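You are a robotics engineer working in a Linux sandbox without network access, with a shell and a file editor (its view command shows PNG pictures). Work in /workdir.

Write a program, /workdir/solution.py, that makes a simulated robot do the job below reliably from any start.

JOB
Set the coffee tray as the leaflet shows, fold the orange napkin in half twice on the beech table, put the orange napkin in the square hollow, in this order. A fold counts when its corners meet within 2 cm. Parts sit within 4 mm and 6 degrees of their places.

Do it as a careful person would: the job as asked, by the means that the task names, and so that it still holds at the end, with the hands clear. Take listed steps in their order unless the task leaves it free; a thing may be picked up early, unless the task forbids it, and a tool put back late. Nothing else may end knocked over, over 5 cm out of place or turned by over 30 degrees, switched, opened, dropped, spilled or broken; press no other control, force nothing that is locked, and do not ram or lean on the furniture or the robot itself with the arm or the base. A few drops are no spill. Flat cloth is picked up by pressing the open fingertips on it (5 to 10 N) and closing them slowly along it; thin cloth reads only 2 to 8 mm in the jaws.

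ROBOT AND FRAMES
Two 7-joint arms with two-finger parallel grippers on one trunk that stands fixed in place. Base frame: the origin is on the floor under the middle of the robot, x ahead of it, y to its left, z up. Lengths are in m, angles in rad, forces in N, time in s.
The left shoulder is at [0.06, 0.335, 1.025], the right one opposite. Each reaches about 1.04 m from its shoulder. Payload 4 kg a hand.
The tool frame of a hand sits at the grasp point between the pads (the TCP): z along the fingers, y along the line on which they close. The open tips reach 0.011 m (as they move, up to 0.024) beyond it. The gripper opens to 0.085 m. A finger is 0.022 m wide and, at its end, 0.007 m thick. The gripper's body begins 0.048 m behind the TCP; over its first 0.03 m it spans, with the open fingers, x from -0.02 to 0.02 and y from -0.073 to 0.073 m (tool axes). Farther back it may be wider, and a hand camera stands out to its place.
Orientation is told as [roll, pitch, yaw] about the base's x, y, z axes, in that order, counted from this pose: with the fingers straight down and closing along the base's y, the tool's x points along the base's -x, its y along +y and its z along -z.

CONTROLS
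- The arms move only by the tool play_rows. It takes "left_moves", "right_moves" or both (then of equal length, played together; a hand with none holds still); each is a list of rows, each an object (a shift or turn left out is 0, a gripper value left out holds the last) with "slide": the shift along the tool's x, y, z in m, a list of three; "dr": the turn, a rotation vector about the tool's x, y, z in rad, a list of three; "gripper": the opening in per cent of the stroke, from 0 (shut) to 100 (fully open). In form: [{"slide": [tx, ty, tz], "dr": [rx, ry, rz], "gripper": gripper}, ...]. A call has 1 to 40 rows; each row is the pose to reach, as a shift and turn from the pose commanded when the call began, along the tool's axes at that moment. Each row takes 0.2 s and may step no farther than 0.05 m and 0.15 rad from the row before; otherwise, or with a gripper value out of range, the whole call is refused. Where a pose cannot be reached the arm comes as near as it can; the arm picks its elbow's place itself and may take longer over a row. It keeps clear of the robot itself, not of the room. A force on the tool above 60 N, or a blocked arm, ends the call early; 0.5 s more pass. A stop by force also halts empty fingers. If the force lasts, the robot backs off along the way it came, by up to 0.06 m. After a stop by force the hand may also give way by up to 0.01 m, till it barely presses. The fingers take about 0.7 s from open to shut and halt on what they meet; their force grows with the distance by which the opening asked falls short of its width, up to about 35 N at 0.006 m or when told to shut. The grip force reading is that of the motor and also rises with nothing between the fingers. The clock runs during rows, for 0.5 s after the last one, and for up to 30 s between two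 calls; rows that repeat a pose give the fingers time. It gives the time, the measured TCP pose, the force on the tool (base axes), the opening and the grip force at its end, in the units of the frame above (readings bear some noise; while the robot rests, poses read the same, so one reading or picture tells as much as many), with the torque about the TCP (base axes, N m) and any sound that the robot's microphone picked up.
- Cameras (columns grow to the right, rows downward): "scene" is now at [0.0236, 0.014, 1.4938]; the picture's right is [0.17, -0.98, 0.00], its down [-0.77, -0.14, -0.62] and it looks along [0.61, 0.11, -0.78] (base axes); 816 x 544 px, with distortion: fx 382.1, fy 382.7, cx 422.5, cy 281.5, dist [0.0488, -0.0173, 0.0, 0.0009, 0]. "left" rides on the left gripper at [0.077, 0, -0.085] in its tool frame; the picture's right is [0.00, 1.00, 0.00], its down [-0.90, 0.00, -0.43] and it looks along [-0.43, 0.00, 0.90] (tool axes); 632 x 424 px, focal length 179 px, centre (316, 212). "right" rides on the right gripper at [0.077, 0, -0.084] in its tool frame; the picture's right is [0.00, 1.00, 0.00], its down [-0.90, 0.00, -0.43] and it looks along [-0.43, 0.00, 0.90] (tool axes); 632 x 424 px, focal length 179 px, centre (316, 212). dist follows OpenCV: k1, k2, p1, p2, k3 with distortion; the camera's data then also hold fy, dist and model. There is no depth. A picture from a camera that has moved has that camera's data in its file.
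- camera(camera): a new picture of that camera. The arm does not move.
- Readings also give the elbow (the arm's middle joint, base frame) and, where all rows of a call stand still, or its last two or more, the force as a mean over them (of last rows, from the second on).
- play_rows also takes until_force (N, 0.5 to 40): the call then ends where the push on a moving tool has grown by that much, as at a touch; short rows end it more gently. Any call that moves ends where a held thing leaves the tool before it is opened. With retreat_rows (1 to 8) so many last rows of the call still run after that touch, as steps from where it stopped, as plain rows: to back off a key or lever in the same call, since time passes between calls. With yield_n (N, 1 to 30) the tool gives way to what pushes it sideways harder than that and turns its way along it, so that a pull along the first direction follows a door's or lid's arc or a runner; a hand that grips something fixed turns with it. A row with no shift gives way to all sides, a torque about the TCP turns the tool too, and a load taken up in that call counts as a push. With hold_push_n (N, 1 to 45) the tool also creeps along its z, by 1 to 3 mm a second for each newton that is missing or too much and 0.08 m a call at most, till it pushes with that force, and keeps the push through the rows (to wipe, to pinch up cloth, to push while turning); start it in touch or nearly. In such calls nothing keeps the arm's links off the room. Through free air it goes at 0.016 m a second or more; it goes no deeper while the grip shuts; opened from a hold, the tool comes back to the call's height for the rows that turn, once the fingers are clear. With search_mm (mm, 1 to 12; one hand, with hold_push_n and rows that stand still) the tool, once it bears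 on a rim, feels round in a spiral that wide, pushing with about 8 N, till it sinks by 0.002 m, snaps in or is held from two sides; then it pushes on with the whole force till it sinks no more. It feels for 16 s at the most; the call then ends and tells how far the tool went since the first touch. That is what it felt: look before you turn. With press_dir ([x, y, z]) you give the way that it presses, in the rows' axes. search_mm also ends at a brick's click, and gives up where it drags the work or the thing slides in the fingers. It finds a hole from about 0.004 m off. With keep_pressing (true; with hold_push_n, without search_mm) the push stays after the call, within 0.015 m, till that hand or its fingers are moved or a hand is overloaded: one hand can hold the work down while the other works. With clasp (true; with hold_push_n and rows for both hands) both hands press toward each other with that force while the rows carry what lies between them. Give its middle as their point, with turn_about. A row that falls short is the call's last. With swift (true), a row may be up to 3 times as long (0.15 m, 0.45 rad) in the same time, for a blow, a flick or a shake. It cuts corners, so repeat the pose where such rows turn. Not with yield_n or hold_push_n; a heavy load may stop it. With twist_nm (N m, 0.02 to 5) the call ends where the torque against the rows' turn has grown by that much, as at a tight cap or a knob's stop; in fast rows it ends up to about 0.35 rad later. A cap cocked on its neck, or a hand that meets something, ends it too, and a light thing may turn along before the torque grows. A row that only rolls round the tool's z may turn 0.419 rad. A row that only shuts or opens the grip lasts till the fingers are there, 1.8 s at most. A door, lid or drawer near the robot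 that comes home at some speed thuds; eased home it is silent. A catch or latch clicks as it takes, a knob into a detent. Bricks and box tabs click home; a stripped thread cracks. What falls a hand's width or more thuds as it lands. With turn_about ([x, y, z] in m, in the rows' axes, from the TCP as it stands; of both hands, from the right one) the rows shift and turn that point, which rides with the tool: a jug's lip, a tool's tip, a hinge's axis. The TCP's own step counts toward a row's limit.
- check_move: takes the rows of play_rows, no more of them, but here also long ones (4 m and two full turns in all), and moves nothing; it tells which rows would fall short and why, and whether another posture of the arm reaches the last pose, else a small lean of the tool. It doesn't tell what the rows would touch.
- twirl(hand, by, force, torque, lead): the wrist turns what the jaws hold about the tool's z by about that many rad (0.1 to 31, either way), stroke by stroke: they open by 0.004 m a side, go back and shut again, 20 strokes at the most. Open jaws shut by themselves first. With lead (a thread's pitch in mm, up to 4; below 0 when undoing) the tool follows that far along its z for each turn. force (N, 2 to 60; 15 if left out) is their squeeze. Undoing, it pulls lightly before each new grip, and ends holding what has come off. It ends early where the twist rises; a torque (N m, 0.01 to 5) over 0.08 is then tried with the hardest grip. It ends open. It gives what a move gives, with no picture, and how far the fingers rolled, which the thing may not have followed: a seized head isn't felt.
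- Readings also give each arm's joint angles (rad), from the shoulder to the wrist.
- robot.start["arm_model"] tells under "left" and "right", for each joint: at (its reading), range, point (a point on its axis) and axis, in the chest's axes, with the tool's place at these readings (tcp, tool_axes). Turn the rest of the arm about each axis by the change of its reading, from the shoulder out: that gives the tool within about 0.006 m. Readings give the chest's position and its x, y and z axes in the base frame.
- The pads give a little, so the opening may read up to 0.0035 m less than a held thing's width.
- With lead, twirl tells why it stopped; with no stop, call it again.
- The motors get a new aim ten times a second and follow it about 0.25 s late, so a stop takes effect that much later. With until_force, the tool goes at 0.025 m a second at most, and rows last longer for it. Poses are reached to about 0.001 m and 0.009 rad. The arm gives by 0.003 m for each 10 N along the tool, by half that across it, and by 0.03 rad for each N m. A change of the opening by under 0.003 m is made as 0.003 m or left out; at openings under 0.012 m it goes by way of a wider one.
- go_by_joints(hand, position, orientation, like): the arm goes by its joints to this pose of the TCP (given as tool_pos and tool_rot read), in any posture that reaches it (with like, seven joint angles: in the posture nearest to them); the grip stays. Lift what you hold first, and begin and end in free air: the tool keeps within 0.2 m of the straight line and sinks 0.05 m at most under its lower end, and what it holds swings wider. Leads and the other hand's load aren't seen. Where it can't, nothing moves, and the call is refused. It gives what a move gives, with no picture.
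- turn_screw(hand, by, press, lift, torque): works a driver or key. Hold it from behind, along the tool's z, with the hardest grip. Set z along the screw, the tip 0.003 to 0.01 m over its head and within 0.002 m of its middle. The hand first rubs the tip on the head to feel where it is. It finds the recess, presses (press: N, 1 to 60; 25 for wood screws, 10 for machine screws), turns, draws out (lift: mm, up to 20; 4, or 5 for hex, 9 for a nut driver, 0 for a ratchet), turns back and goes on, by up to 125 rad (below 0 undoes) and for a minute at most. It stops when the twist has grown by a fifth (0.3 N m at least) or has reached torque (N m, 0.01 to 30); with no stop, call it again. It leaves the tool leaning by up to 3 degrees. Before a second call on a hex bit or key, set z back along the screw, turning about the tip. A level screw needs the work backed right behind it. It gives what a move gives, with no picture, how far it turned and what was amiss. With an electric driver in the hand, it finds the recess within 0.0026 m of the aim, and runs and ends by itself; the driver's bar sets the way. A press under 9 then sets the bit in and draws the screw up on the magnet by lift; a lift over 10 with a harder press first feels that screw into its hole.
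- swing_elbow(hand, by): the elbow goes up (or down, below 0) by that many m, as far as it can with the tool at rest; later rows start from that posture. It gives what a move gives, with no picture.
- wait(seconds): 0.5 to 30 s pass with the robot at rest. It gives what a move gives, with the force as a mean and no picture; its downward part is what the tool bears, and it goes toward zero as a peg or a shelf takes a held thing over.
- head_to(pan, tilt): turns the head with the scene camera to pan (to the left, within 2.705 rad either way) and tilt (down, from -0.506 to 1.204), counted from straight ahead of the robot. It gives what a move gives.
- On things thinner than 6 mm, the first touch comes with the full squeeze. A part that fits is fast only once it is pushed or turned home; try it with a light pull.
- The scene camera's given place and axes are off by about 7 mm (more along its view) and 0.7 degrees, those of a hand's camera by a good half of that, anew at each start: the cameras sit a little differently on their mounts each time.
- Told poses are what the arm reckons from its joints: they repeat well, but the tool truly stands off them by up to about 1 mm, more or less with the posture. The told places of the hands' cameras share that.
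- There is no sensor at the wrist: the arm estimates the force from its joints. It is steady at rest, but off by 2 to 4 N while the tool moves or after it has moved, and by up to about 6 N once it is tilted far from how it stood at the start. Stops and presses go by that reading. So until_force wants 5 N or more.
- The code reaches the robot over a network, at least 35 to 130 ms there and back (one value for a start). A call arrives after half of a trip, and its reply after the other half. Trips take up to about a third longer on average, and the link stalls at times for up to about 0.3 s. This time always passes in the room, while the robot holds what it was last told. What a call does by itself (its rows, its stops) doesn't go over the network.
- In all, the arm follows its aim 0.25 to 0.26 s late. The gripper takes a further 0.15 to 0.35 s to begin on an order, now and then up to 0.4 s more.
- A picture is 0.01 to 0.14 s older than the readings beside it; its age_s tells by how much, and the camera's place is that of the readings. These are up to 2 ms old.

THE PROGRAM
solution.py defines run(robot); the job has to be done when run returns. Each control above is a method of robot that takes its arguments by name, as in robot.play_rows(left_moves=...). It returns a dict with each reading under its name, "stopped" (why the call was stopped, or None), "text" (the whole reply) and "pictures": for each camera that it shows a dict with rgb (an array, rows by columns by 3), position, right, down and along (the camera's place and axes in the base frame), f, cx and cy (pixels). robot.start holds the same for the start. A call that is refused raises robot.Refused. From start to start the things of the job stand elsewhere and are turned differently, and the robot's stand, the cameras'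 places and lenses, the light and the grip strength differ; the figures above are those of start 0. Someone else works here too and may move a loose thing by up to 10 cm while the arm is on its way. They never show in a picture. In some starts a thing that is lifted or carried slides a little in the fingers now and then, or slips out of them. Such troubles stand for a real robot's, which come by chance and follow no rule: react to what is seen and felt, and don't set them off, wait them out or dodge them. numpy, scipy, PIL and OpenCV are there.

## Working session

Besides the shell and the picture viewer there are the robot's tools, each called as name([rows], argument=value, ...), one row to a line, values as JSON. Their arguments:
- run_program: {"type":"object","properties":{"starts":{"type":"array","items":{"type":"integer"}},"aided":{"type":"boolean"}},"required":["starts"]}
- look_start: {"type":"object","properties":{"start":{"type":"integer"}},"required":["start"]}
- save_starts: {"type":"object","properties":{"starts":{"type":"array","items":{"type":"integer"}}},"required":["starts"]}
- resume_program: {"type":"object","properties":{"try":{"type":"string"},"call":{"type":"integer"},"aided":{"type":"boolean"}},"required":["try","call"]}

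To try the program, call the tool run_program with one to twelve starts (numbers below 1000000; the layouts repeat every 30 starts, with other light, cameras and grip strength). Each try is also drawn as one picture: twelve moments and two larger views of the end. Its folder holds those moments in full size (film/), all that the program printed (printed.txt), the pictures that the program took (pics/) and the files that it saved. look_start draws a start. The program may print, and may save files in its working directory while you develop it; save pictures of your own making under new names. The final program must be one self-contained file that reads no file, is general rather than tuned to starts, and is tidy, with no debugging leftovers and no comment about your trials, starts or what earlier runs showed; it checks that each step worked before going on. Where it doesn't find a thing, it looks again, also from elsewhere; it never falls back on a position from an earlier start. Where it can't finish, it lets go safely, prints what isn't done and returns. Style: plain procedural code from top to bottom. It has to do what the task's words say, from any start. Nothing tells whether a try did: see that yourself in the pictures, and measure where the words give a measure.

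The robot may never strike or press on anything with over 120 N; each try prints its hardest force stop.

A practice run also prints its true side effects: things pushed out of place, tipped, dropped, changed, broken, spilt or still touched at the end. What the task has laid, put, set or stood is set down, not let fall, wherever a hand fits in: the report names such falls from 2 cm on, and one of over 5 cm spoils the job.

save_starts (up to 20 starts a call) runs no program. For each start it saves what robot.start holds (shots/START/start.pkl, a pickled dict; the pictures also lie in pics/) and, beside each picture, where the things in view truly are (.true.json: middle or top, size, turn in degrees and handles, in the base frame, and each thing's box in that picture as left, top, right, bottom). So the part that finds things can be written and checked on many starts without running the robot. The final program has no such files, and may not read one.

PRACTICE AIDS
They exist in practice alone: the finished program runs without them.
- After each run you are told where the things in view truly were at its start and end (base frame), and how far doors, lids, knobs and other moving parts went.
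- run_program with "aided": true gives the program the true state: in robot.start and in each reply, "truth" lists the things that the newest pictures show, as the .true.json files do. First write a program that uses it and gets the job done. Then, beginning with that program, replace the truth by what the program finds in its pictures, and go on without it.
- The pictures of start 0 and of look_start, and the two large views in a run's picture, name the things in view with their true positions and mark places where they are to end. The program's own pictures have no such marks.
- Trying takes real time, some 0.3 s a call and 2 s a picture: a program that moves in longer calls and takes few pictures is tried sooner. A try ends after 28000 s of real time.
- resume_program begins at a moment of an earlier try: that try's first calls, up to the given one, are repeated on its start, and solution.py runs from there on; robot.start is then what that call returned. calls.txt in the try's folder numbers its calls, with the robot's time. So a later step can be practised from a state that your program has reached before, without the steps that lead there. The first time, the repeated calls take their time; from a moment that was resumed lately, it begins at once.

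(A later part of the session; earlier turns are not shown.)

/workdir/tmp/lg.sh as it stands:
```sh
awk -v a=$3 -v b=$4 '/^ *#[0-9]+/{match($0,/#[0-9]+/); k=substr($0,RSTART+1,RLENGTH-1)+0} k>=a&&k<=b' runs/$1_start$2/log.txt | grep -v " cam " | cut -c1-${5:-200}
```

```bash
cd /workdir && cat > tmp/f.sh <<'E'
sh tmp/lg.sh $1 $2 $3 $4 ${5:-230} | grep -v '^ *<.*None\|^ *> \(reach\|clamp\|let\)\|^ *< reach_under  True\|go_by' | sed 's/ R(h[^)]*)//g; s/, /,/g; s/ t[0-9]*\/[0-9]* //; s/ top \(0\.[0-9]*\) {}/ \1/; s/^ *//'
E
sh tmp/f.sh 038 14 150 200; sh tmp/f.sh 038 1 183 193; sh tmp/f.sh 038 19 287 297
```

```text
RESULT slid [22,140,1] [214,-55,8] [293,8,0] [-2,-294,0] max 408 top 18 [295,299,296,239] [[19,140],[18,-154]]
> take_side ([0.0193,0.1404,0.0],[0.0176,-0.1542,0.0],0.0160) 
RESULT before [[236,86,9],[22,140,1],[20,-154,1],[313,-145,1]]
#154 R5 [-48.6,-144.2,-0.4] F[-2,-3,-1] w55.1 
#155 R7 [-13.8,-144.9,25.3] F[-1,-2,-1] w55.1 
> slide_napkin ([0.0193,0.1404,0.0],[0.0176,-0.1542,0.0],0.0700,[-0.016,-0.0069,0.0]) 
#156 L14 [87.9,-7.6,56.2] F[-1,0,-2] w85.3 
#157 L3 [89.1,-6.8,17.4] F[-1,-3,-1] w85.3 
#158 L12 [58.1,-7.0,10.8] F[4,0,10] w87.0 MISS7 
TRUE napkin [[284,-145,1],[-6,-155,0],[-8,138,0],[206,85,9]] 0.93 0.018
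#159 L4 [53.9,-6.4,54.6] F[0,-2,-1] w85.3 MISS36 stopped in row 3 (left hand): the held thing left the tool; the commanded pose is now the measured one
TRUE napkin [[281,-144,1],[-10,-154,-2],[-11,138,-2],[204,85,9]] 0.93 0.018
#160 R10 [-23.6,-145.2,7.1] F[0,-1,-1] w1.7 
TRUE napkin [[281,-144,1],[-10,-154,4],[-11,138,-2],[204,85,9]] 0.93 0.018
< clamp  True  
TRUE napkin [[275,-127,1],[-10,-154,4],[-13,136,-41],[176,98,9]] 0.88 0.018
#162 L7 [-55.7,133.5,-4.1] F[1,-2,-2] w55.1 
#163 L8 [-16.1,131.5,23.6] F[0,-2,-3] w55.1 
TRUE napkin [[275,-127,1],[-10,-154,4],[-8,136,-43],[176,98,9]] 0.88 0.018
#164 L10 [-24.9,134.7,5.3] F[1,-3,-3] w0.0 
< clamp  False  
#165 L2 [-24.9,135.0,8.5] F[1,-2,-2] w13.9 
TRUE napkin [[275,-127,1],[-10,-154,4],[-12,136,-42],[176,98,9]] 0.88 0.018
#166 L4 [-71.5,165.7,15.8] F[1,-2,-2] w13.9 
#167 L12 [-19.7,227.4,158.1] F[0,-1,-1] w13.9 
#168 R2 [-23.6,-145.1,10.7] F[-2,-4,-2] w13.6 
TRUE napkin [[275,-127,1],[-12,-155,2],[-12,136,-42],[176,98,9]] 0.88 0.018
#169 R4 [-82.3,-149.9,20.4] F[-3,-3,-1] w13.6 
TRUE napkin [[275,-127,1],[-16,-155,-7],[-13,136,-41],[176,98,9]] 0.88 0.018
#170 R9 [-24.3,-218.5,159.2] F[0,0,1] w13.6 
< fold_in_half  False  
#172 L26 [150.7,189.9,216.9] F[-1,-1,-1] w40.1 R26 [150.9,-206.6,214.7] F[1,-2,0] w40.5 
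> best_side (<(690,3)>,(0,1,-1)) 
< best_side  0 ([0.2939,0.2905,0.2954,0.1951],[0.0063,0.0034,0.0166,0.0052],0.8598) 
> fold_in_half (<(690,3)>,0,0) 
> slide_napkin ([-0.001,0.1388,0.0],[-0.0123,-0.1549,0.0],0.0700,[0.015,-0.0088,0.0],(left)) 
#177 L14 [63.8,-10.6,56.7] F[-2,-1,1] w85.3 
#178 L3 [63.3,-10.3,16.9] F[-1,-1,0] w85.3 
#179 L11 [85.3,-10.7,11.0] F[-5,-2,10] w86.7 MISS6 
TRUE napkin [[289,-121,1],[5,-153,1],[-21,127,-22],[177,99,9]] 0.88 0.023
#180 L4 [84.6,-9.7,56.2] F[-1,0,-1] w85.3 MISS35 stopped in row 3 (left hand): the held thing left the tool; the commanded pose is now the measured one
TRUE napkin [[289,-121,1],[3,-158,1],[-18,130,-25],[177,99,9]] 0.88 0.021
#181 L18 [149.4,189.9,216.5] F[0,-3,0] w40.5 R18 [150.4,-206.5,216.5] F[1,-2,0] w40.5 
RESULT slid [177,99,9] [-195,32,-34] [-286,-36,0] [112,-220,-8] max 398 top 21 [290,289,299,202] [[-5,131],[3,-158]]
> take_side ([-0.0052,0.1314,0.0],[0.0034,-0.1584,0.0],0.0160) 
RESULT before [[177,99,9],[-18,130,-25],[3,-158,1],[289,-121,1]]
#187 R5 [-47.6,-148.7,0.1] F[0,-2,-2] w55.8 
#188 R7 [-14.5,-148.5,24.2] F[0,-2,-2] w55.8 
> slide_napkin ([-0.0052,0.1314,0.0],[0.0034,-0.1584,0.0],0.0700,[-0.016,-0.0135,0.0]) 
#189 L14 [69.3,-11.0,57.3] F[-1,0,0] w85.3 
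#190 L3 [68.3,-11.6,16.7] F[-1,-3,1] w85.3 
#191 L10 [57.4,-13.7,11.6] F[3,-1,8] w85.7 MISS7 
TRUE napkin [[285,-123,1],[-6,-160,0],[-19,130,-33],[177,99,9]] 0.9 0.018
#192 L4 [53.7,-14.0,85.1] F[0,-2,-1] w85.3 MISS7 
TRUE napkin [[282,-125,1],[-10,-160,-2],[-15,130,-40],[177,99,9]] 0.89 0.018
#193 R10 [-25.0,-148.6,6.4] F[-1,-3,-1] w1.7 
TRUE napkin [[282,-125,1],[-12,-159,4],[-15,130,-41],[177,99,9]] 0.89 0.018
< clamp  True  
#195 L7 [-55.9,124.3,-3.8] F[0,0,0] w55.1 
#196 L8 [-16.5,122.4,23.8] F[-1,-2,-1] w55.1 
TRUE napkin [[282,-125,1],[-12,-159,4],[-10,130,-42],[177,99,9]] 0.89 0.018
#197 L10 [-25.5,125.5,5.2] F[3,-2,-2] w0.0 
TRUE napkin [[282,-125,1],[-12,-159,4],[-14,131,-41],[177,99,9]] 0.89 0.018
< clamp  False  
#198 L2 [-25.4,125.3,8.7] F[2,-2,-2] w13.9 
#199 L4 [-73.0,156.0,16.4] F[1,-2,-2] w13.9 
#200 L12 [-19.4,217.7,158.3] F[1,-2,-1] w13.9 
#183 L8 [-15.3,56.7,23.9] F[0,-1,0] w54.8 
#184 L10 [-24.2,59.6,6.8] F[0,2,3] w2.3 
< clamp  True  
< take_side  {left:[0.0189,-0.0223,0.0],right:[0.0253,0.0127,0.0]}  
#185 L12 [92.3,58.4,181.2] F[2,0,0] w2.3 R12 [94.1,-75.9,181.1] F[-1,0,-1] w2.7 
TRUE napkin [[94,-77,180],[98,-82,175],[99,-86,175],[101,-88,173]] 0.1 0.181
#186 L26 [92.7,-242.5,41.4] F[2,-1,2] w2.3 R26 [94.9,-377.0,38.4] F[1,0,3] w2.7 
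TRUE napkin [[95,-377,38],[99,-382,32],[100,-386,33],[102,-389,30]] 0.22 0.041
#187 L2 [92.9,-242.3,43.6] F[2,0,1] w14.5 R2 [95.5,-377.0,41.9] F[1,0,1] w14.1 
TRUE napkin [[91,-380,40],[97,-382,34],[104,-390,39],[105,-391,37]] 0.23 0.044
#188 L4 [56.2,-211.0,69.4] F[1,0,0] w14.5 R4 [51.3,-381.7,76.8] F[2,2,-1] w14.1 
TRUE napkin [[83,-386,9],[91,-391,9],[97,-395,14],[97,-396,13]] 0.24 0.044
#189 L6 [102.3,-149.2,201.1] F[1,-1,0] w14.5 R6 [100.9,-449.8,201.9] F[0,0,-2] w14.1 
#190 L16 [13.5,352.7,260.0] F[-1,-1,0] w14.5 
#191 R11 [102.9,-326.2,155.5] F[0,-1,2] w85.3 
< see_tray  True 0.8951 
RESULT put,outside 9
RESULT fold2 [97,-396,13] [0,1,1] [8,-5,0] [-14,10,-4] max 17 top 44 [155,147,152,117] [8,6]
#287 L8 [-15.7,61.7,23.9] F[-2,-1,2] w55.2 
#288 L10 [-24.5,64.7,6.7] F[2,-1,6] w3.2 
< clamp  True  
< take_side  {left:[0.0186,-0.0214,0.0],right:[0.0252,0.0132,0.0]}  
#289 L13 [93.0,64.8,180.0] F[0,-3,0] w2.7 R13 [94.0,-72.7,181.7] F[1,0,-1] w2.7 
TRUE napkin [[100,-79,175],[97,-80,177],[99,-83,175],[96,-76,179]] 0.09 0.181
#290 L26 [89.5,-233.3,39.9] F[-2,-2,0] w2.7 R26 [90.2,-367.6,39.6] F[2,-1,1] w2.7 
TRUE napkin [[96,-374,33],[93,-375,35],[95,-378,33],[92,-371,37]] 0.23 0.040
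#291 L2 [88.7,-233.0,42.0] F[0,-1,0] w14.1 R2 [90.6,-367.6,41.3] F[1,-1,-1] w14.1 
TRUE napkin [[98,-374,39],[89,-373,34],[94,-378,36],[92,-371,41]] 0.24 0.041
#292 L4 [52.8,-202.1,67.3] F[0,-2,1] w14.1 R4 [46.7,-372.4,76.1] F[3,-1,-1] w14.1 
TRUE napkin [[88,-378,17],[82,-379,9],[86,-382,9],[81,-376,11]] 0.24 0.037
#293 L6 [99.0,-140.0,199.6] F[0,-1,-1] w14.1 R6 [97.0,-441.4,202.1] F[1,-1,-1] w14.1 
#294 L16 [13.3,407.2,259.6] F[1,0,0] w14.1 
#295 R12 [98.6,-315.0,156.0] F[0,-1,1] w84.8 
< see_tray  True 0.9868 
RESULT put,outside 1
RESULT fold2 [81,-376,11] [7,-2,6] [-4,3,0] [5,-6,-2] max 10 top 37 [152,148,154,129] [9,3]
RESULT done 3
```

```bash
cd /workdir; ls; wc -l src/*.py; cat src/d_napkin.py
```

```text
mk.sh
pics
runs
shots
solution.py
src
start0
tmp
   389 src/a_core.py
   334 src/b_things.py
   460 src/c_parts.py
   560 src/d_napkin.py
    10 src/w_run.py
    17 src/x1.py
    21 src/x10.py
    26 src/x2.py
    38 src/x3.py
    33 src/x4.py
    26 src/x5.py
    55 src/x6.py
    31 src/x7.py
    30 src/x8.py
    22 src/x9.py
   116 src/x_lib.py
    69 src/z_dev.py
  2237 total


# ---------------------------------------------------------------- handling cloth

NAPKIN_SIDE = 0.29
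PINCH_OPENING = 0.04
EDGE_OPENING = 0.055
AHEAD, LEFTWARD = LEVEL[:2]
INWARD = {"left": -np.pi / 2, "right": np.pi / 2}
ELBOW_OUT_JOINTS = [0.0, 0.8, -0.7, 1.6, 0.3, 1.0, 0.9]


def heading_of(vector):
    return np.arctan2(vector[1], vector[0])


def lane_sides():
    """The y of the left and the right side of the free lane between the trays."""
    return (placed(world["blue tray"], rectangle(BLUE_TRAY_SIZE)[0])[:, 1].min(),
            placed(world["tray"], rectangle(TRAY_SIZE)[0])[:, 1].max())


def in_lane(x, y, z):
    """A point with its y counted from the middle of the lane."""
    return np.array([x, y + np.mean(lane_sides()), z])


def fingertips(hand):
    position, axes = pose(hand)
    return position + tip_length(0.0) * axes[:, 2]


def holding():
    return [hand for hand in HANDS if 0.0003 < width(hand) < 0.012]


def tip_pose(hand, tip, axes):
    """The pose that has the shut fingertips at this point, leaning as much more as the reach needs."""
    hinge = direction(bearing(hand, tip) - np.pi / 2)
    for angle in sorted(np.arange(-20, 45) * 0.03, key=abs):
        leaned = turn(angle * hinge) @ axes
        position = tip - tip_length(0.0) * leaned[:, 2] + 0.011 * abs(leaned[2, 0]) * UP
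        if reaches(hand, position, leaned):
            break
    cloud = around(position, obstacles())
    while clearance(position, leaned, PINCH_OPENING, cloud[cloud[:, 2] > 0.02], 0.02) < 0.015:
        position = position + 0.005 * UP
    return position, leaned


def untwist(hand):
    """Give an arm whose wrist has flipped or wound itself up a fresh posture."""
    joints, (position, axes) = world["now"][hand + "_joint angles"], pose(hand)
    if position[2] > 0.075 and (joints[5] < 0 or abs(joints[4]) > 2.9 or abs(joints[6]) > 2.9):
        take_posture(hand, at_height(position, max(position[2], 0.2)), axes, ELBOW_OUT_JOINTS)


def lead(ways, axes, speed):
    """Lead the fingertips through their lists of points. Tells whether they got there and still hold cloth."""
    move({hand: [tip_pose(hand, tip, turned) for tip, turned in zip(ways[hand], axes[hand])] for hand in ways}, speed)
    return not hindered() and all(hand in holding() for hand in ways)


def tilt_for(span):
    """How far the hands lean apart so that their cameras have room when their tips are this far apart."""
    return np.interp(span, [0.08, 0.22], [0.7, 0.3])


def pinch_pose(hand, spot, heading, tilt, others):
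    """A pose with both fingertips level on the spot, as near to this heading and tilt as reach and room allow."""
    cloud, choices = around(spot, obstacles()), []
    cloud = cloud[cloud[:, 2] > spot[2] + 0.001]
    body = np.vstack([grid(*np.linspace(*box, 4).T).reshape(-1, 3) for box in gripper_boxes(PINCH_OPENING)])
    bodies = np.vstack([np.zeros((0, 3))] + [placed(other, body) for other in others])
    for twist, lean in itertools.product(np.arange(-1.8, 1.9, 0.1), np.arange(0.0, 0.75, 0.1)):
        axes = tool_axes(heading + twist, lean)
        position = spot - tip_length(0.0) * axes[:, 2] + (0.003 + 0.011 * abs(axes[2, 0])) * UP
        if (reaches(hand, position, axes) and reaches(hand, position + 0.07 * UP, axes)
                and clearance(position, axes, PINCH_OPENING, bodies, 0.03) > 0.025):
            room = clearance(position, axes, PINCH_OPENING, cloud, 0.008)
            if room > 0.002:
                choices.append(((position, axes), 300 * room - abs(twist) - 8 * (lean - tilt) ** 2))
    return best_of(choices)[0]


def plan_pinch(spots, headings, tilt=0.3):
    """Poses for pinching at these spots at once, or None."""
    poses = {}
    for hand in sorted(spots, key=lambda hand: -np.linalg.norm(spots[hand] - shoulder(hand))):
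        spot = at_height(spots[hand], ground_height(spots[hand]))
        poses[hand] = pinch_pose(hand, spot, headings[hand], tilt, list(poses.values()))
        if poses[hand] is None:
            return None
    return poses


def pinch(poses, openings=(0.04, 0.044, 0.048)):
    """Press the open fingertips on the cloth, shut them slowly and lift a little. Tells whether all hold cloth."""
    if not poses:
        return False
    hands = list(poses)
    if len(hands) == 1:
        make_room(hands[0], in_lane(0.2, -0.1 * SIDE[hands[0]], 0.0))
    move({hand: [(pose(hand)[0], axes), (position + 0.07 * UP, axes)] for hand, (position, axes) in poses.items()},
         opening=openings[0])
    for opening in openings:
        if opening != openings[0]:
            grip(hands, [opening])
        move({hand: [poses[hand]] for hand in hands}, 0.12)
        grip(hands, opening * np.array([1, 1, 1, 0.8, 0.6, 0.4, 0.2, 0]), hold_push_n=7)
        move({hand: [(pose(hand)[0] + z * UP, pose(hand)[1]) for z in (0.002, 0.003, 0.003, 0.004, 0.018)]
              for hand in hands}, 0.05, opening=0.0)
        hands = [hand for hand in hands if not 0.001 < width(hand) < 0.007]
        if not hands:
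            return True
    release(poses)
    return False


def release(hands, sweep=0.0):
    """Let go, brush the pinched ridge over by so much, and rise."""
    gap = 0.02 if sweep else PINCH_OPENING
    grip(hands, [gap / 2, gap])
    if sweep:
        ends = {hand: tip_pose(hand, fingertips(hand) + [sweep + gap / 2, 0.0, -0.003], pose(hand)[1]) for hand in hands}
        move({hand: [(position + (gap / 2 + 0.007) * abs(axes[2, 1]) * UP, axes)]
              for hand, (position, axes) in ends.items()}, 0.1)
    shift(hands, 0.06 * UP, speed=0.1, opening=PINCH_OPENING)


def stance():
    """For the hands that hold cloth: their axes when they stand side by side, and how far apart they are."""
    hands = holding()
    if len(hands) < 2:
        return {hand: tool_axes(0.7 * INWARD[hand], 0.3) for hand in hands}, 0.06
    span = np.linalg.norm(fingertips("left") - fingertips("right"))
    return {hand: tool_axes(INWARD[hand], tilt_for(span)) for hand in hands}, span


def abreast(axes, span, *stations):
    """Lead the hands side by side through these places (x, z) of the lane."""
    return lead({hand: [in_lane(x, 0.01 + span / 2 * SIDE[hand], z) for x, z in stations] for hand in axes},
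                {hand: [axes[hand]] * len(stations) for hand in axes}, 0.17)


def stretch(span):
    """Move the hands apart till the cloth between them is taut. Gives the span at which it is just slack."""
    more = max(0.275 - span, 0.002) / 2
    move({hand: [(pose(hand)[0] + more * SIDE[hand] * LEFTWARD, pose(hand)[1])] for hand in HANDS},
         0.02, until_force=6)
    grip(HANDS, [0.0])
    return np.linalg.norm(fingertips("left") - fingertips("right")) - 0.012


def comb(axes, span):
    """Let the napkin hang, draw it over the table's edge till it all lies on top, and bring it down."""
    if not abreast(axes, span - 0.015, (0.1, 0.2), (0.05, 0.32)):
        return False
    if len(axes) == 2:
        span = stretch(span - 0.015)
        axes = {hand: tool_axes(INWARD[hand], tilt_for(span)) for hand in HANDS}
    top, x = np.hypot(NAPKIN_SIDE, NAPKIN_SIDE - span) + 0.02, 0.2
    held = len(holding()) == len(axes) and abreast(axes, span, (0.04, top), (-0.07, top), (-0.07, 0.12))
    while held and x < 0.45:
        held = abreast(axes, span, (min(x, 0.31), 0.12 + max(x - 0.31, 0.0)))
        front = napkin_outline([look(holding()[0])])[:, 0].min() if held else 0.0
        if front > 0.025:
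            break
        x += 0.06 if front < 0.005 else 0.04 - front
    return held and abreast(axes, span, (min(x + 0.05, 0.32), 0.008))


def draw_out():
    """Lay the held napkin out in the lane; go on with one hand if the other loses it or can't follow."""
    for _ in range(3):
        if hindered() and len(holding()) == 2:
            grip(hindered()[:1], [PINCH_OPENING])
        axes, span = stance()
        if not axes:
            break
        shift([hand for hand in HANDS if pose(hand)[0][2] < 0.12] or axes, 0.08 * UP)
        if len(axes) == 1:
            for hand in HANDS:
                untwist(hand)
                if hand not in axes:
                    move({hand: route(hand, *rest_pose(hand))}, opening=PINCH_OPENING)
        if comb(axes, span):
            return release(axes, 0.05 * (len(axes) == 2))
    for hand in holding():
        lead({hand: [in_lane(0.2, 0.0, 0.25), in_lane(0.2, 0.0, 0.02)]}, {hand: [pose(hand)[1]] * 2}, 0.17)
    release(HANDS)


# ---------------------------------------------------------------- seeing cloth

def napkin_outline(views, z=0.003):
    """The outline of the largest orange patch, as it would lie at this height; the copper things are left out."""
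    points = table_grid(0.0015, z)
    mask = np.max([tint_map(views, name, points) for name in ("napkin", "sheen", "glare")], 0) > 0.5
    on_tray = (points - world["tray"][0]) @ world["tray"][1]
    mask &= (on_tray[..., 0] < 0.06) | (on_tray[..., 1] > TRAY_SIZE[1] / 2)
    mask = cv2.morphologyEx(mask.astype(np.uint8), cv2.MORPH_OPEN, np.ones((3, 3)))
    mask = cv2.morphologyEx(mask, cv2.MORPH_CLOSE, cv2.getStructuringElement(cv2.MORPH_ELLIPSE, (11, 11)))
    contours = cv2.findContours(mask, cv2.RETR_EXTERNAL, cv2.CHAIN_APPROX_NONE)[0]
    columns, rows = max(contours, key=cv2.contourArea, default=np.zeros((1, 1, 2), int))[:, 0].T
    return points[rows, columns] * [1, 1, 0]


def see_napkin():
    """Raise both hands to where their cameras see the whole lane, and give the napkin's outline."""
    poses = {hand: tip_pose(hand, in_lane(0.15, 0.19 * SIDE[hand], 0.19), tool_axes(INWARD[hand], 0.35))
             for hand in HANDS}
    for _ in range(3):
        for hand in HANDS:
            untwist(hand)
        move({hand: route(hand, *poses[hand]) for hand in HANDS}, opening=PINCH_OPENING)
        if not hindered():
            break
    return napkin_outline([look(hand) for hand in HANDS])


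def find_napkin():
    """The napkin's outline, looked for in the lane and then all over the table; None if it is nowhere."""
    outline = see_napkin()
    for x, y in ((0.15, 0.35), (0.35, 0.2), (0.35, 0.45)):
        if area_share(outline) < 0.05:
            outline = napkin_outline([look_at(np.array([x, y * SIDE[hand], 0.0]), 0.35, hand) for hand in HANDS])
    return outline if area_share(outline) >= 0.05 else None


def area_share(outline):
    return cv2.contourArea(outline[:, :2].astype(np.float32)) / NAPKIN_SIDE ** 2


def just_inside(outline, point):
    """A spot on the cloth beside this point of its outline, clear of the table's edge."""
    contour = outline[:, :2].astype(np.float32)
    ways = [way for way in ring(36) if cv2.pointPolygonTest(contour, (point + 0.025 * way)[:2], False) > 0]
    return np.maximum(point + 0.024 * unit(sum(ways, np.zeros(3))), [0.04, -1.0, 0.0])


def corners_of(outline):
    """The corners of an oblong outline (near right, far right, far left, near left), and how blunt each is."""
    angle = np.radians((cv2.minAreaRect(outline[:, :2].astype(np.float32))[2] + 45) % 90 - 45)
    corners = []
    for quarter in (-2, -1, 0, 1):
        sides = np.array([direction(angle + (quarter + step) * np.pi / 2) for step in (0, 1)])
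        tip = outline[(outline @ sides.sum(0)).argmax()]
        corners.append((outline[np.linalg.norm(outline - tip, axis=1) < 0.03] @ sides.T).max(0) @ sides)
    return np.array(corners), cKDTree(outline).query(corners)[0]


def sides_of(outline):
    """The lengths of an oblong outline's near, right, far and left side."""
    corners = corners_of(outline)[0]
    return np.linalg.norm(corners - np.roll(corners, 1, 0), axis=1)


def extent_of(outline):
    """The length and the width of the smallest rectangle round the outline."""
    return np.sort(cv2.minAreaRect(outline[:, :2].astype(np.float32))[1])[::-1]


def best_side(outline, choices):
    """Of these quarter turns, the one that brings the best side of an oblong outline to the front, if any is fit."""
    sides, blunt = sides_of(outline), corners_of(outline)[1]
    world["score"] = sides, blunt, area_share(outline)
    if area_share(outline) < max(0.8 * extent_of(outline).prod() / NAPKIN_SIDE ** 2, 0.38):
        return None
    return best_of((quarters, sides[-quarters] + 0.05 * is_whole(sides[-quarters]) - 0.025 * abs(quarters))
                   for quarters in choices
                   if 0.14 < sides[-quarters] < 0.32 and np.roll(blunt, quarters)[[0, 3]].max() < 0.009)[0]


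def is_whole(length):
    return -0.008 < length - NAPKIN_SIDE < 0.016


def likely_edges(outline):
    """Pairs of points that may lie on one edge of the napkin, the likeliest first: tips with a straight run between."""
    points = outline[::4]
    arms = [unit(np.roll(points, step, 0) - points) for step in (-4, 4)]
    angle = np.arctan2(np.cross(*arms)[:, 2], (arms[0] * arms[1]).sum(1)) % (2 * np.pi)
    bunched = np.clip(points[:, 0] - points[:, 0].max() + 0.07, 0.0, None)
    worth = 0.1 * np.clip(np.pi - angle, -0.5, 1.5) - 0.5 * points[:, 0] - 1.5 * bunched
    choices = []
    for first, count in itertools.product(range(len(points)), range(12, len(points) // 2)):
        run = np.arange(first, first + count) % len(points)
        ends = points[run[[0, -1]]]
        chord = np.linalg.norm(ends[1] - ends[0])
        if 0.1 < chord < NAPKIN_SIDE + 0.02:
            bend = np.abs(np.cross(points[run] - ends[0], unit(ends[1] - ends[0]))).max()
            choices.append((ends, 0.6 * chord + worth[run[[0, -1]]].sum() - 2.5 * bend))
    edges = []
    while choices and len(edges) < 3:
        edges.append(best_of(choices)[0])
        choices = [choice for choice in choices if np.abs(choice[0] - edges[-1]).max() > 0.03]
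    return edges


# ---------------------------------------------------------------- opening the napkin

def lift_by_tip(outline):
    """Hang the napkin from the tip that points at the robot, and lay it down again."""
    spot = just_inside(outline, outline[outline[:, 0].argmin()])
    hand = nearer_hand(spot)
    if pinch(plan_pinch({hand: spot}, {hand: 0.5 * INWARD[hand]})):
        draw_out()


def lift_by_edge(outline):
    """Hang the napkin from what looks like an edge, and lay it down more open than it was."""
    for edge in likely_edges(outline):
        spots = sorted((just_inside(outline, end) for end in edge),
                       key=lambda spot: -spot[1] - 0.2 * spot[0] * np.sign(edge[:, 1].mean()))
        across = spots[0] - spots[1]
        skew = np.clip(heading_of(across) - np.pi / 2, -0.6, 0.6)
        poses = plan_pinch(dict(zip(HANDS, spots)), {hand: INWARD[hand] + skew for hand in HANDS},
                           tilt_for(max(across[1], abs(across[0]) - 0.08)))
        if poses:
            return pinch(poses) and draw_out()
    lift_by_tip(outline)


# ---------------------------------------------------------------- holding the napkin by a side

# How far a side sticks out over the table's edge when it is gripped there, after no, one and two folds.
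BITES = [0.017, 0.022, 0.026]
# The fingers point this far to the left then; only so do both wrists have room before the trunk.
LEANS = {"left": -0.75, "right": 0.1}
INSETS = {"left": 0.022, "right": 0.012}
EDGE_JOINTS = {"left": [-1.3, 1.2, -0.6, 2.0, -0.8, 0.7, 0.6], "right": [1.4, 1.0, 0.2, 1.7, 1.3, 0.6, -1.0]}


def edge_axes(lean, pitch=1.35):
    """Tool axes that close across the table's edge; the fingers point to the left by lean and ahead by pitch."""
    return turn(-pitch * LEFTWARD) @ tool_axes(np.pi / 2, lean)


def edge_pose(axes, x, y, z, opening=EDGE_OPENING):
    """The pose that has the front of the lower finger's pad here."""
    across = axes[:, 1] * np.sign(axes[2, 1])
    return [x - 0.011 * abs(axes[0, 0]), y, z] + opening / 2 * across - tip_length(opening) * axes[:, 2], axes


def reach_under(hand, y):
    """Bring the lower finger up along the table's edge, so that it bears whatever sticks out there."""
    lean = LEANS[hand]
    above = edge_pose(edge_axes(1.35 * lean, 0.9), -0.042, y, 0.12)
    take_posture(hand, *above, EDGE_JOINTS[hand])
    move({hand: [above, edge_pose(above[1], -0.042, y, 0.04),
                 edge_pose(edge_axes(1.15 * lean, 1.1 - 0.27 * lean), -0.042, y, -0.034)]}, opening=EDGE_OPENING)
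    if not hindered():
        way = (-0.0005, -0.032), (-0.0005, -0.024), (-0.005, -0.012), (-0.0005, -0.006)
        move({hand: [edge_pose(edge_axes(lean), x, y, z) for x, z in way]}, 0.06)
    return not hindered()


def clamp(hand):
    """Bring the upper finger down on all the layers that the lower one bears. Tells whether it holds them."""
    axes = pose(hand)[1]
    start = edge_pose(axes, 0.0, 0.0, 0.0)[0]
    play({hand: [{"slide": ((edge_pose(axes, 0.0, 0.0, 0.008, opening)[0] - start) @ axes).tolist(),
                  "gripper": 100 * opening / STROKE} for opening in np.linspace(EDGE_OPENING, 0.0, 11)[1:]]})
    return hand in holding()


def slide_napkin(left, right, depth, goal, hands=("left",)):
    """Press on the napkin so far from the side between these corners, and slide that side's middle to the goal."""
    ahead = np.cross(unit(left - right), UP)
    pivot, angle = (left + right) / 2 + depth * ahead, -heading_of(ahead)
    by, opening = goal + depth * AHEAD - pivot, STROKE if len(hands) == 1 else 0.014
    shares = np.r_[np.zeros(5), np.linspace(0, 1, min(int(np.linalg.norm(by) / 0.008 + abs(angle) / 0.05) + 2, 34)), 1]
    poses, rows = {}, {}
    for hand in hands:
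        arm = 0.1 * (len(hands) - 1) * SIDE[hand]
        way = [pivot + min(share * (1 + abs(angle)), 1.0) * by + 0.016 * abs(angle) * np.sin(np.pi * share) * AHEAD
               + arm * direction(np.pi / 2 + (share - 0.5) * angle) for share in shares]
        farthest = max(way, key=lambda spot: np.linalg.norm(spot - shoulder(hand)))
        axes = within_reach(hand, farthest + 0.08 * UP, tool_axes(-angle / 2, 0.0))
        height = 0.006 + (opening / 2 + 0.007) * abs(axes[2, 1]) + 0.011 * abs(axes[2, 0])
        poses[hand] = way[0] + height * UP - tip_length(opening) * axes[:, 2], axes
        rows[hand] = [{"slide": ((spot - way[0]) @ axes).tolist(), "dr": [0.0, 0.0, -share * angle]}
                      for spot, share in zip(way, shares)]
    move({hand: [(position + 0.04 * UP, axes)] for hand, (position, axes) in poses.items()}, opening=opening)
    move({hand: [poses[hand]] for hand in hands}, 0.08)
    play(rows, hold_push_n=V["press"])
    shift(hands, 0.08 * UP, speed=0.12)


def bring_to_edge(outline, quarters):
    """Turn the napkin to the left by so many quarters and slide it up to the table's edge. Gives its near corners."""
    goal = in_lane(0.015, 0.0, 0.0)
    for tries in range(3 + abs(quarters)):
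        step = np.sign(quarters) * (tries < abs(quarters))
        right, _, _, left = np.roll(corners_of(outline)[0], step, 0)
        if not step and abs(left[0] - right[0]) < 0.01 and (np.abs((left + right) / 2 - goal) < [0.018, 0.025, 1]).all():
            break
        depth = np.cross(outline - right, unit(left - right))[:, 2].max()
        wide = min(depth, np.linalg.norm(left - right)) > (0.19 if step else 0.24) and V["two"]
        slide_napkin(left, right, depth / 2 if step else 0.07, goal, HANDS if wide else HANDS[:1])
        outline = see_napkin()
        world["score"] = result("slid", sides_of(outline), corners_of(outline)[0][[3, 0], :2])
    return corners_of(outline)[0][[3, 0]]


def take_side(left, right, bite):
    """Slide the near side over the table's edge and grip all layers at both its corners.

    Gives, for each hand, the way from its corner to its fingertips; or None if a hand holds nothing.
    """
    middle, half = np.array([-bite, (left[1] + right[1]) / 2, 0.0]), np.linalg.norm(left - right) / 2
    if reach_under("right", middle[1] - half + INSETS["right"]):
        slide_napkin(left, right, V["depth"], middle)
        if clamp("right") and reach_under("left", middle[1] + half - INSETS["left"]) and clamp("left"):
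            return {hand: at_height(fingertips(hand) - middle - half * SIDE[hand] * LEFTWARD, 0.0) for hand in HANDS}
    for hand in HANDS:
        if pose(hand)[0][0] < 0.0:
            let_slide([hand])


def carry_side(ways, pitches, speed=0.17):
    """Lead the hands that hold a side through their points, each with its pitch. Tells whether all went well."""
    return lead(ways, {hand: [edge_axes(LEANS[hand], pitch) for pitch in pitches] for hand in HANDS}, speed)


def let_slide(hands):
    """Open a little, draw the fingers back from under the side that they held, and rise."""
    shift(hands, 0.003 * UP, speed=0.01, opening=0.014)
    move({hand: [(pose(hand)[0] - 0.015 * AHEAD - length * pose(hand)[1][:, 2], pose(hand)[1]) for length in (0.02, 0.045)]
          for hand in hands}, 0.1, opening=0.014)
    move({hand: [tip_pose(hand, fingertips(hand) + [0.04, 0.07 * SIDE[hand], 0.12], edge_axes(LEANS[hand] / 2, 0.2))]
          for hand in hands})


# ---------------------------------------------------------------- folding the napkin and putting it away

def trailing_side(outline):
    """The middle of the outline's near side, the way along it to the left, and its length, even if a corner is curled."""
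    near = outline[outline[:, 0] < outline[:, 0].min() + 0.06]
    left, right = near[:, 1].max(), near[:, 1].min()
    front = near[np.abs(near[:, 1] - (left + right) / 2) < (left - right) / 2 - 0.02]
    slope, x = np.polyfit(front[:, 1] - (left + right) / 2, front[:, 0], 1) if len(front) > 20 else (0.0, near[:, 0].min())
    along = unit(np.array([np.clip(slope, -0.15, 0.15), 1.0, 0.0]))
    middle = np.array([x, (left + right) / 2, 0.0])
    ends = (near - middle)[(near - middle) @ np.cross(along, UP) < 0.012] @ along
    return middle + (ends.max(initial=0.0) + ends.min(initial=0.0)) / 2 * along, along, np.ptp(np.r_[ends, 0.0])


def hang_by_side(grips, span, apex):
    """Let the napkin hang from the held side and draw its lower half over the table's edge onto the top.

    Gives its trailing side, or None if the hands didn't get it there.
    """
    bite = np.mean([grips[hand][0] for hand in HANDS])
    spread = {hand: np.array([0.0, span / 2 * SIDE[hand] + grips[hand][1], bite - grips[hand][0]]) for hand in HANDS}
    stations = [(0.04, 0.06, 0.9), (0.09, 0.19, 0.45), (0.04, 0.32, 0.2), (-0.07, 0.32, 0.15), (-0.07, apex, 0.15)]
    for end in (0.22, 0.245, 0.27):
        stations.append((end, apex, 0.1))
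        if not carry_side({hand: [in_lane(x, 0.0, z) + spread[hand] for x, z, _ in stations] for hand in HANDS},
                          [pitch for _, _, pitch in stations]):
            return None
        middle, along, length = trailing_side(napkin_outline([look(hand) for hand in HANDS]))
        world["score"] = log("RESULT trail", (1000 * middle[:2]).round(), round(along[0], 3), round(1000 * length), "of", round(1000 * span), "behind", round(1000 * (end - middle[0])), "w", *[round(1000 * width(hand), 1) for hand in HANDS])
        if middle[0] - abs(along[0]) * span / 2 > 0.006:
            break
        stations = []
    return middle, along, length


def fold_over(goals, apex):
    """Lay the held side down on the trailing one, along a way on which the upper half doesn't drag the lower."""
    way = [(0.105, apex, 0.25), (0.057 - V["ahead"], 0.085, 0.45), (0.027 - V["ahead"], 0.055, 0.6), (0.012 - V["ahead"], 0.035, 0.7), (0.004, 0.014, 0.8)]
    held = carry_side({hand: [goals[hand] + [x, 0.0, z] for x, z, _ in way] for hand in HANDS},
                      [pitch for _, _, pitch in way], 0.1)
    world["score"] = look("right"), look("left")
    let_slide(HANDS)
    return held


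def fold_in_half(outline, quarters, folds):
    """Hang the napkin from a side. Fold it if it hangs fully open, else lay it out again. Tells whether it is folded."""
    left, right = bring_to_edge(outline, quarters)
    grips = take_side(left, right, BITES[folds])
    if not grips:
        return False
    span, apex = np.linalg.norm(left - right), NAPKIN_SIDE / 2 - BITES[folds]
    if is_whole(span):
        span = max(span, NAPKIN_SIDE)
    trailing = hang_by_side(grips, span, apex)
    if trailing is None:
        draw_out()
        return False
    middle, along, length = trailing
    if (folds or is_whole(span)) and abs(length - span) < 0.014 and fingertips("right")[0] - middle[0] > 0.178:
        return fold_over({hand: middle + span / 2 * SIDE[hand] * along + grips[hand] for hand in HANDS}, apex)
    carry_side({hand: [at_height(fingertips(hand) + 0.07 * AHEAD, 0.04)] for hand in HANDS}, [0.1])
    release(HANDS, 0.02)
    return False


def is_neat(outline, folds):
    """Whether the outline has the size of the napkin after so many folds, with no layer standing out."""
    excess = extent_of(outline) - [NAPKIN_SIDE / folds, NAPKIN_SIDE / 2]
    world["score"] = result("fold%d" % folds, sides_of(outline), excess)
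    return -0.012 < excess.min() and excess.max() < 0.02


def put_napkin(outline):
    """Take the folded napkin by its near side and lay it in the square hollow, far side first."""
    see_tray([look("right")])
    left, right = bring_to_edge(outline, 0)
    grips = take_side(left, right, BITES[2])
    if not grips:
        return False
    half = np.linalg.norm(left - right) / 2
    rise = np.array([(0.045, 0.0, 0.06), (0.07, 0.0, 0.1), (0.11, 0.0, 0.16)])
    way = np.array([(-0.024, 0.0, 0.16), (0.061, 0.0, 0.145), (0.061, 0.0, 0.13), (0.036, 0.0, 0.105), (-0.072, 0.0, 0.013)])
    ways = {hand: placed(world["tray"], SQUARE_MIDDLE + way + grips[hand] + half * SIDE[hand] * LEFTWARD) for hand in HANDS}
    if not (carry_side({hand: fingertips(hand) + rise for hand in HANDS}, [0.9, 0.7, 0.7], 0.12)
            and carry_side(ways, [0.7] * len(way), 0.12)) and fingertips("right")[2] > 0.05:
        draw_out()
        return False
    let_slide(HANDS)
    return lies_in_hollow()


def lies_in_hollow():
    """Whether the napkin lies neatly folded within the square hollow."""
    middle = placed(world["tray"], SQUARE_MIDDLE)
    view = look_at(middle, 0.24, "right")
    see_tray([view])
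    outline = napkin_outline([view], middle[2] + 0.006)
    world["score"] = log("RESULT put, outside", round(1000 * outside_by(world["tray"], SQUARE_SIZE, outline, SQUARE_MIDDLE).max()))
    return is_neat(outline, 2) and outside_by(world["tray"], SQUARE_SIZE, outline, SQUARE_MIDDLE).max() < 0.004


def fold_and_put_napkin():
    """Open the napkin, fold it twice and put it away; begin anew if a fold is off. Gives the number of steps done."""
    folds, idle, largest, by_tip = 0, 0, 0.0, False
    for _ in range(24):
        outline = find_napkin()
        world["score"] = late() and 1 / 0
        if outline is None:
            return 0
        idle, largest = (idle + 1) * (area_share(outline) < largest + 0.04), max(largest, area_share(outline))
        if folds and is_neat(outline, folds):
            if folds == 1:
                folds += fold_in_half(outline, int(sides_of(outline)[0] > 0.75 * NAPKIN_SIDE), 1)
            elif put_napkin(outline):
                return 3
            continue
        # A flap on the face that the table's edge doesn't rub stays shut till the napkin is turned round.
        quarters = None if folds or idle > 3 else best_side(outline, [2] if idle == 2 else [0, 1, -1])
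        if quarters is None:
            folds, largest, by_tip = 0, 0.0, area_share(outline) < 0.3 and not by_tip
            (lift_by_tip if by_tip else lift_by_edge)(outline)
        else:
            folds = int(fold_in_half(outline, quarters, 0))
    return folds
```

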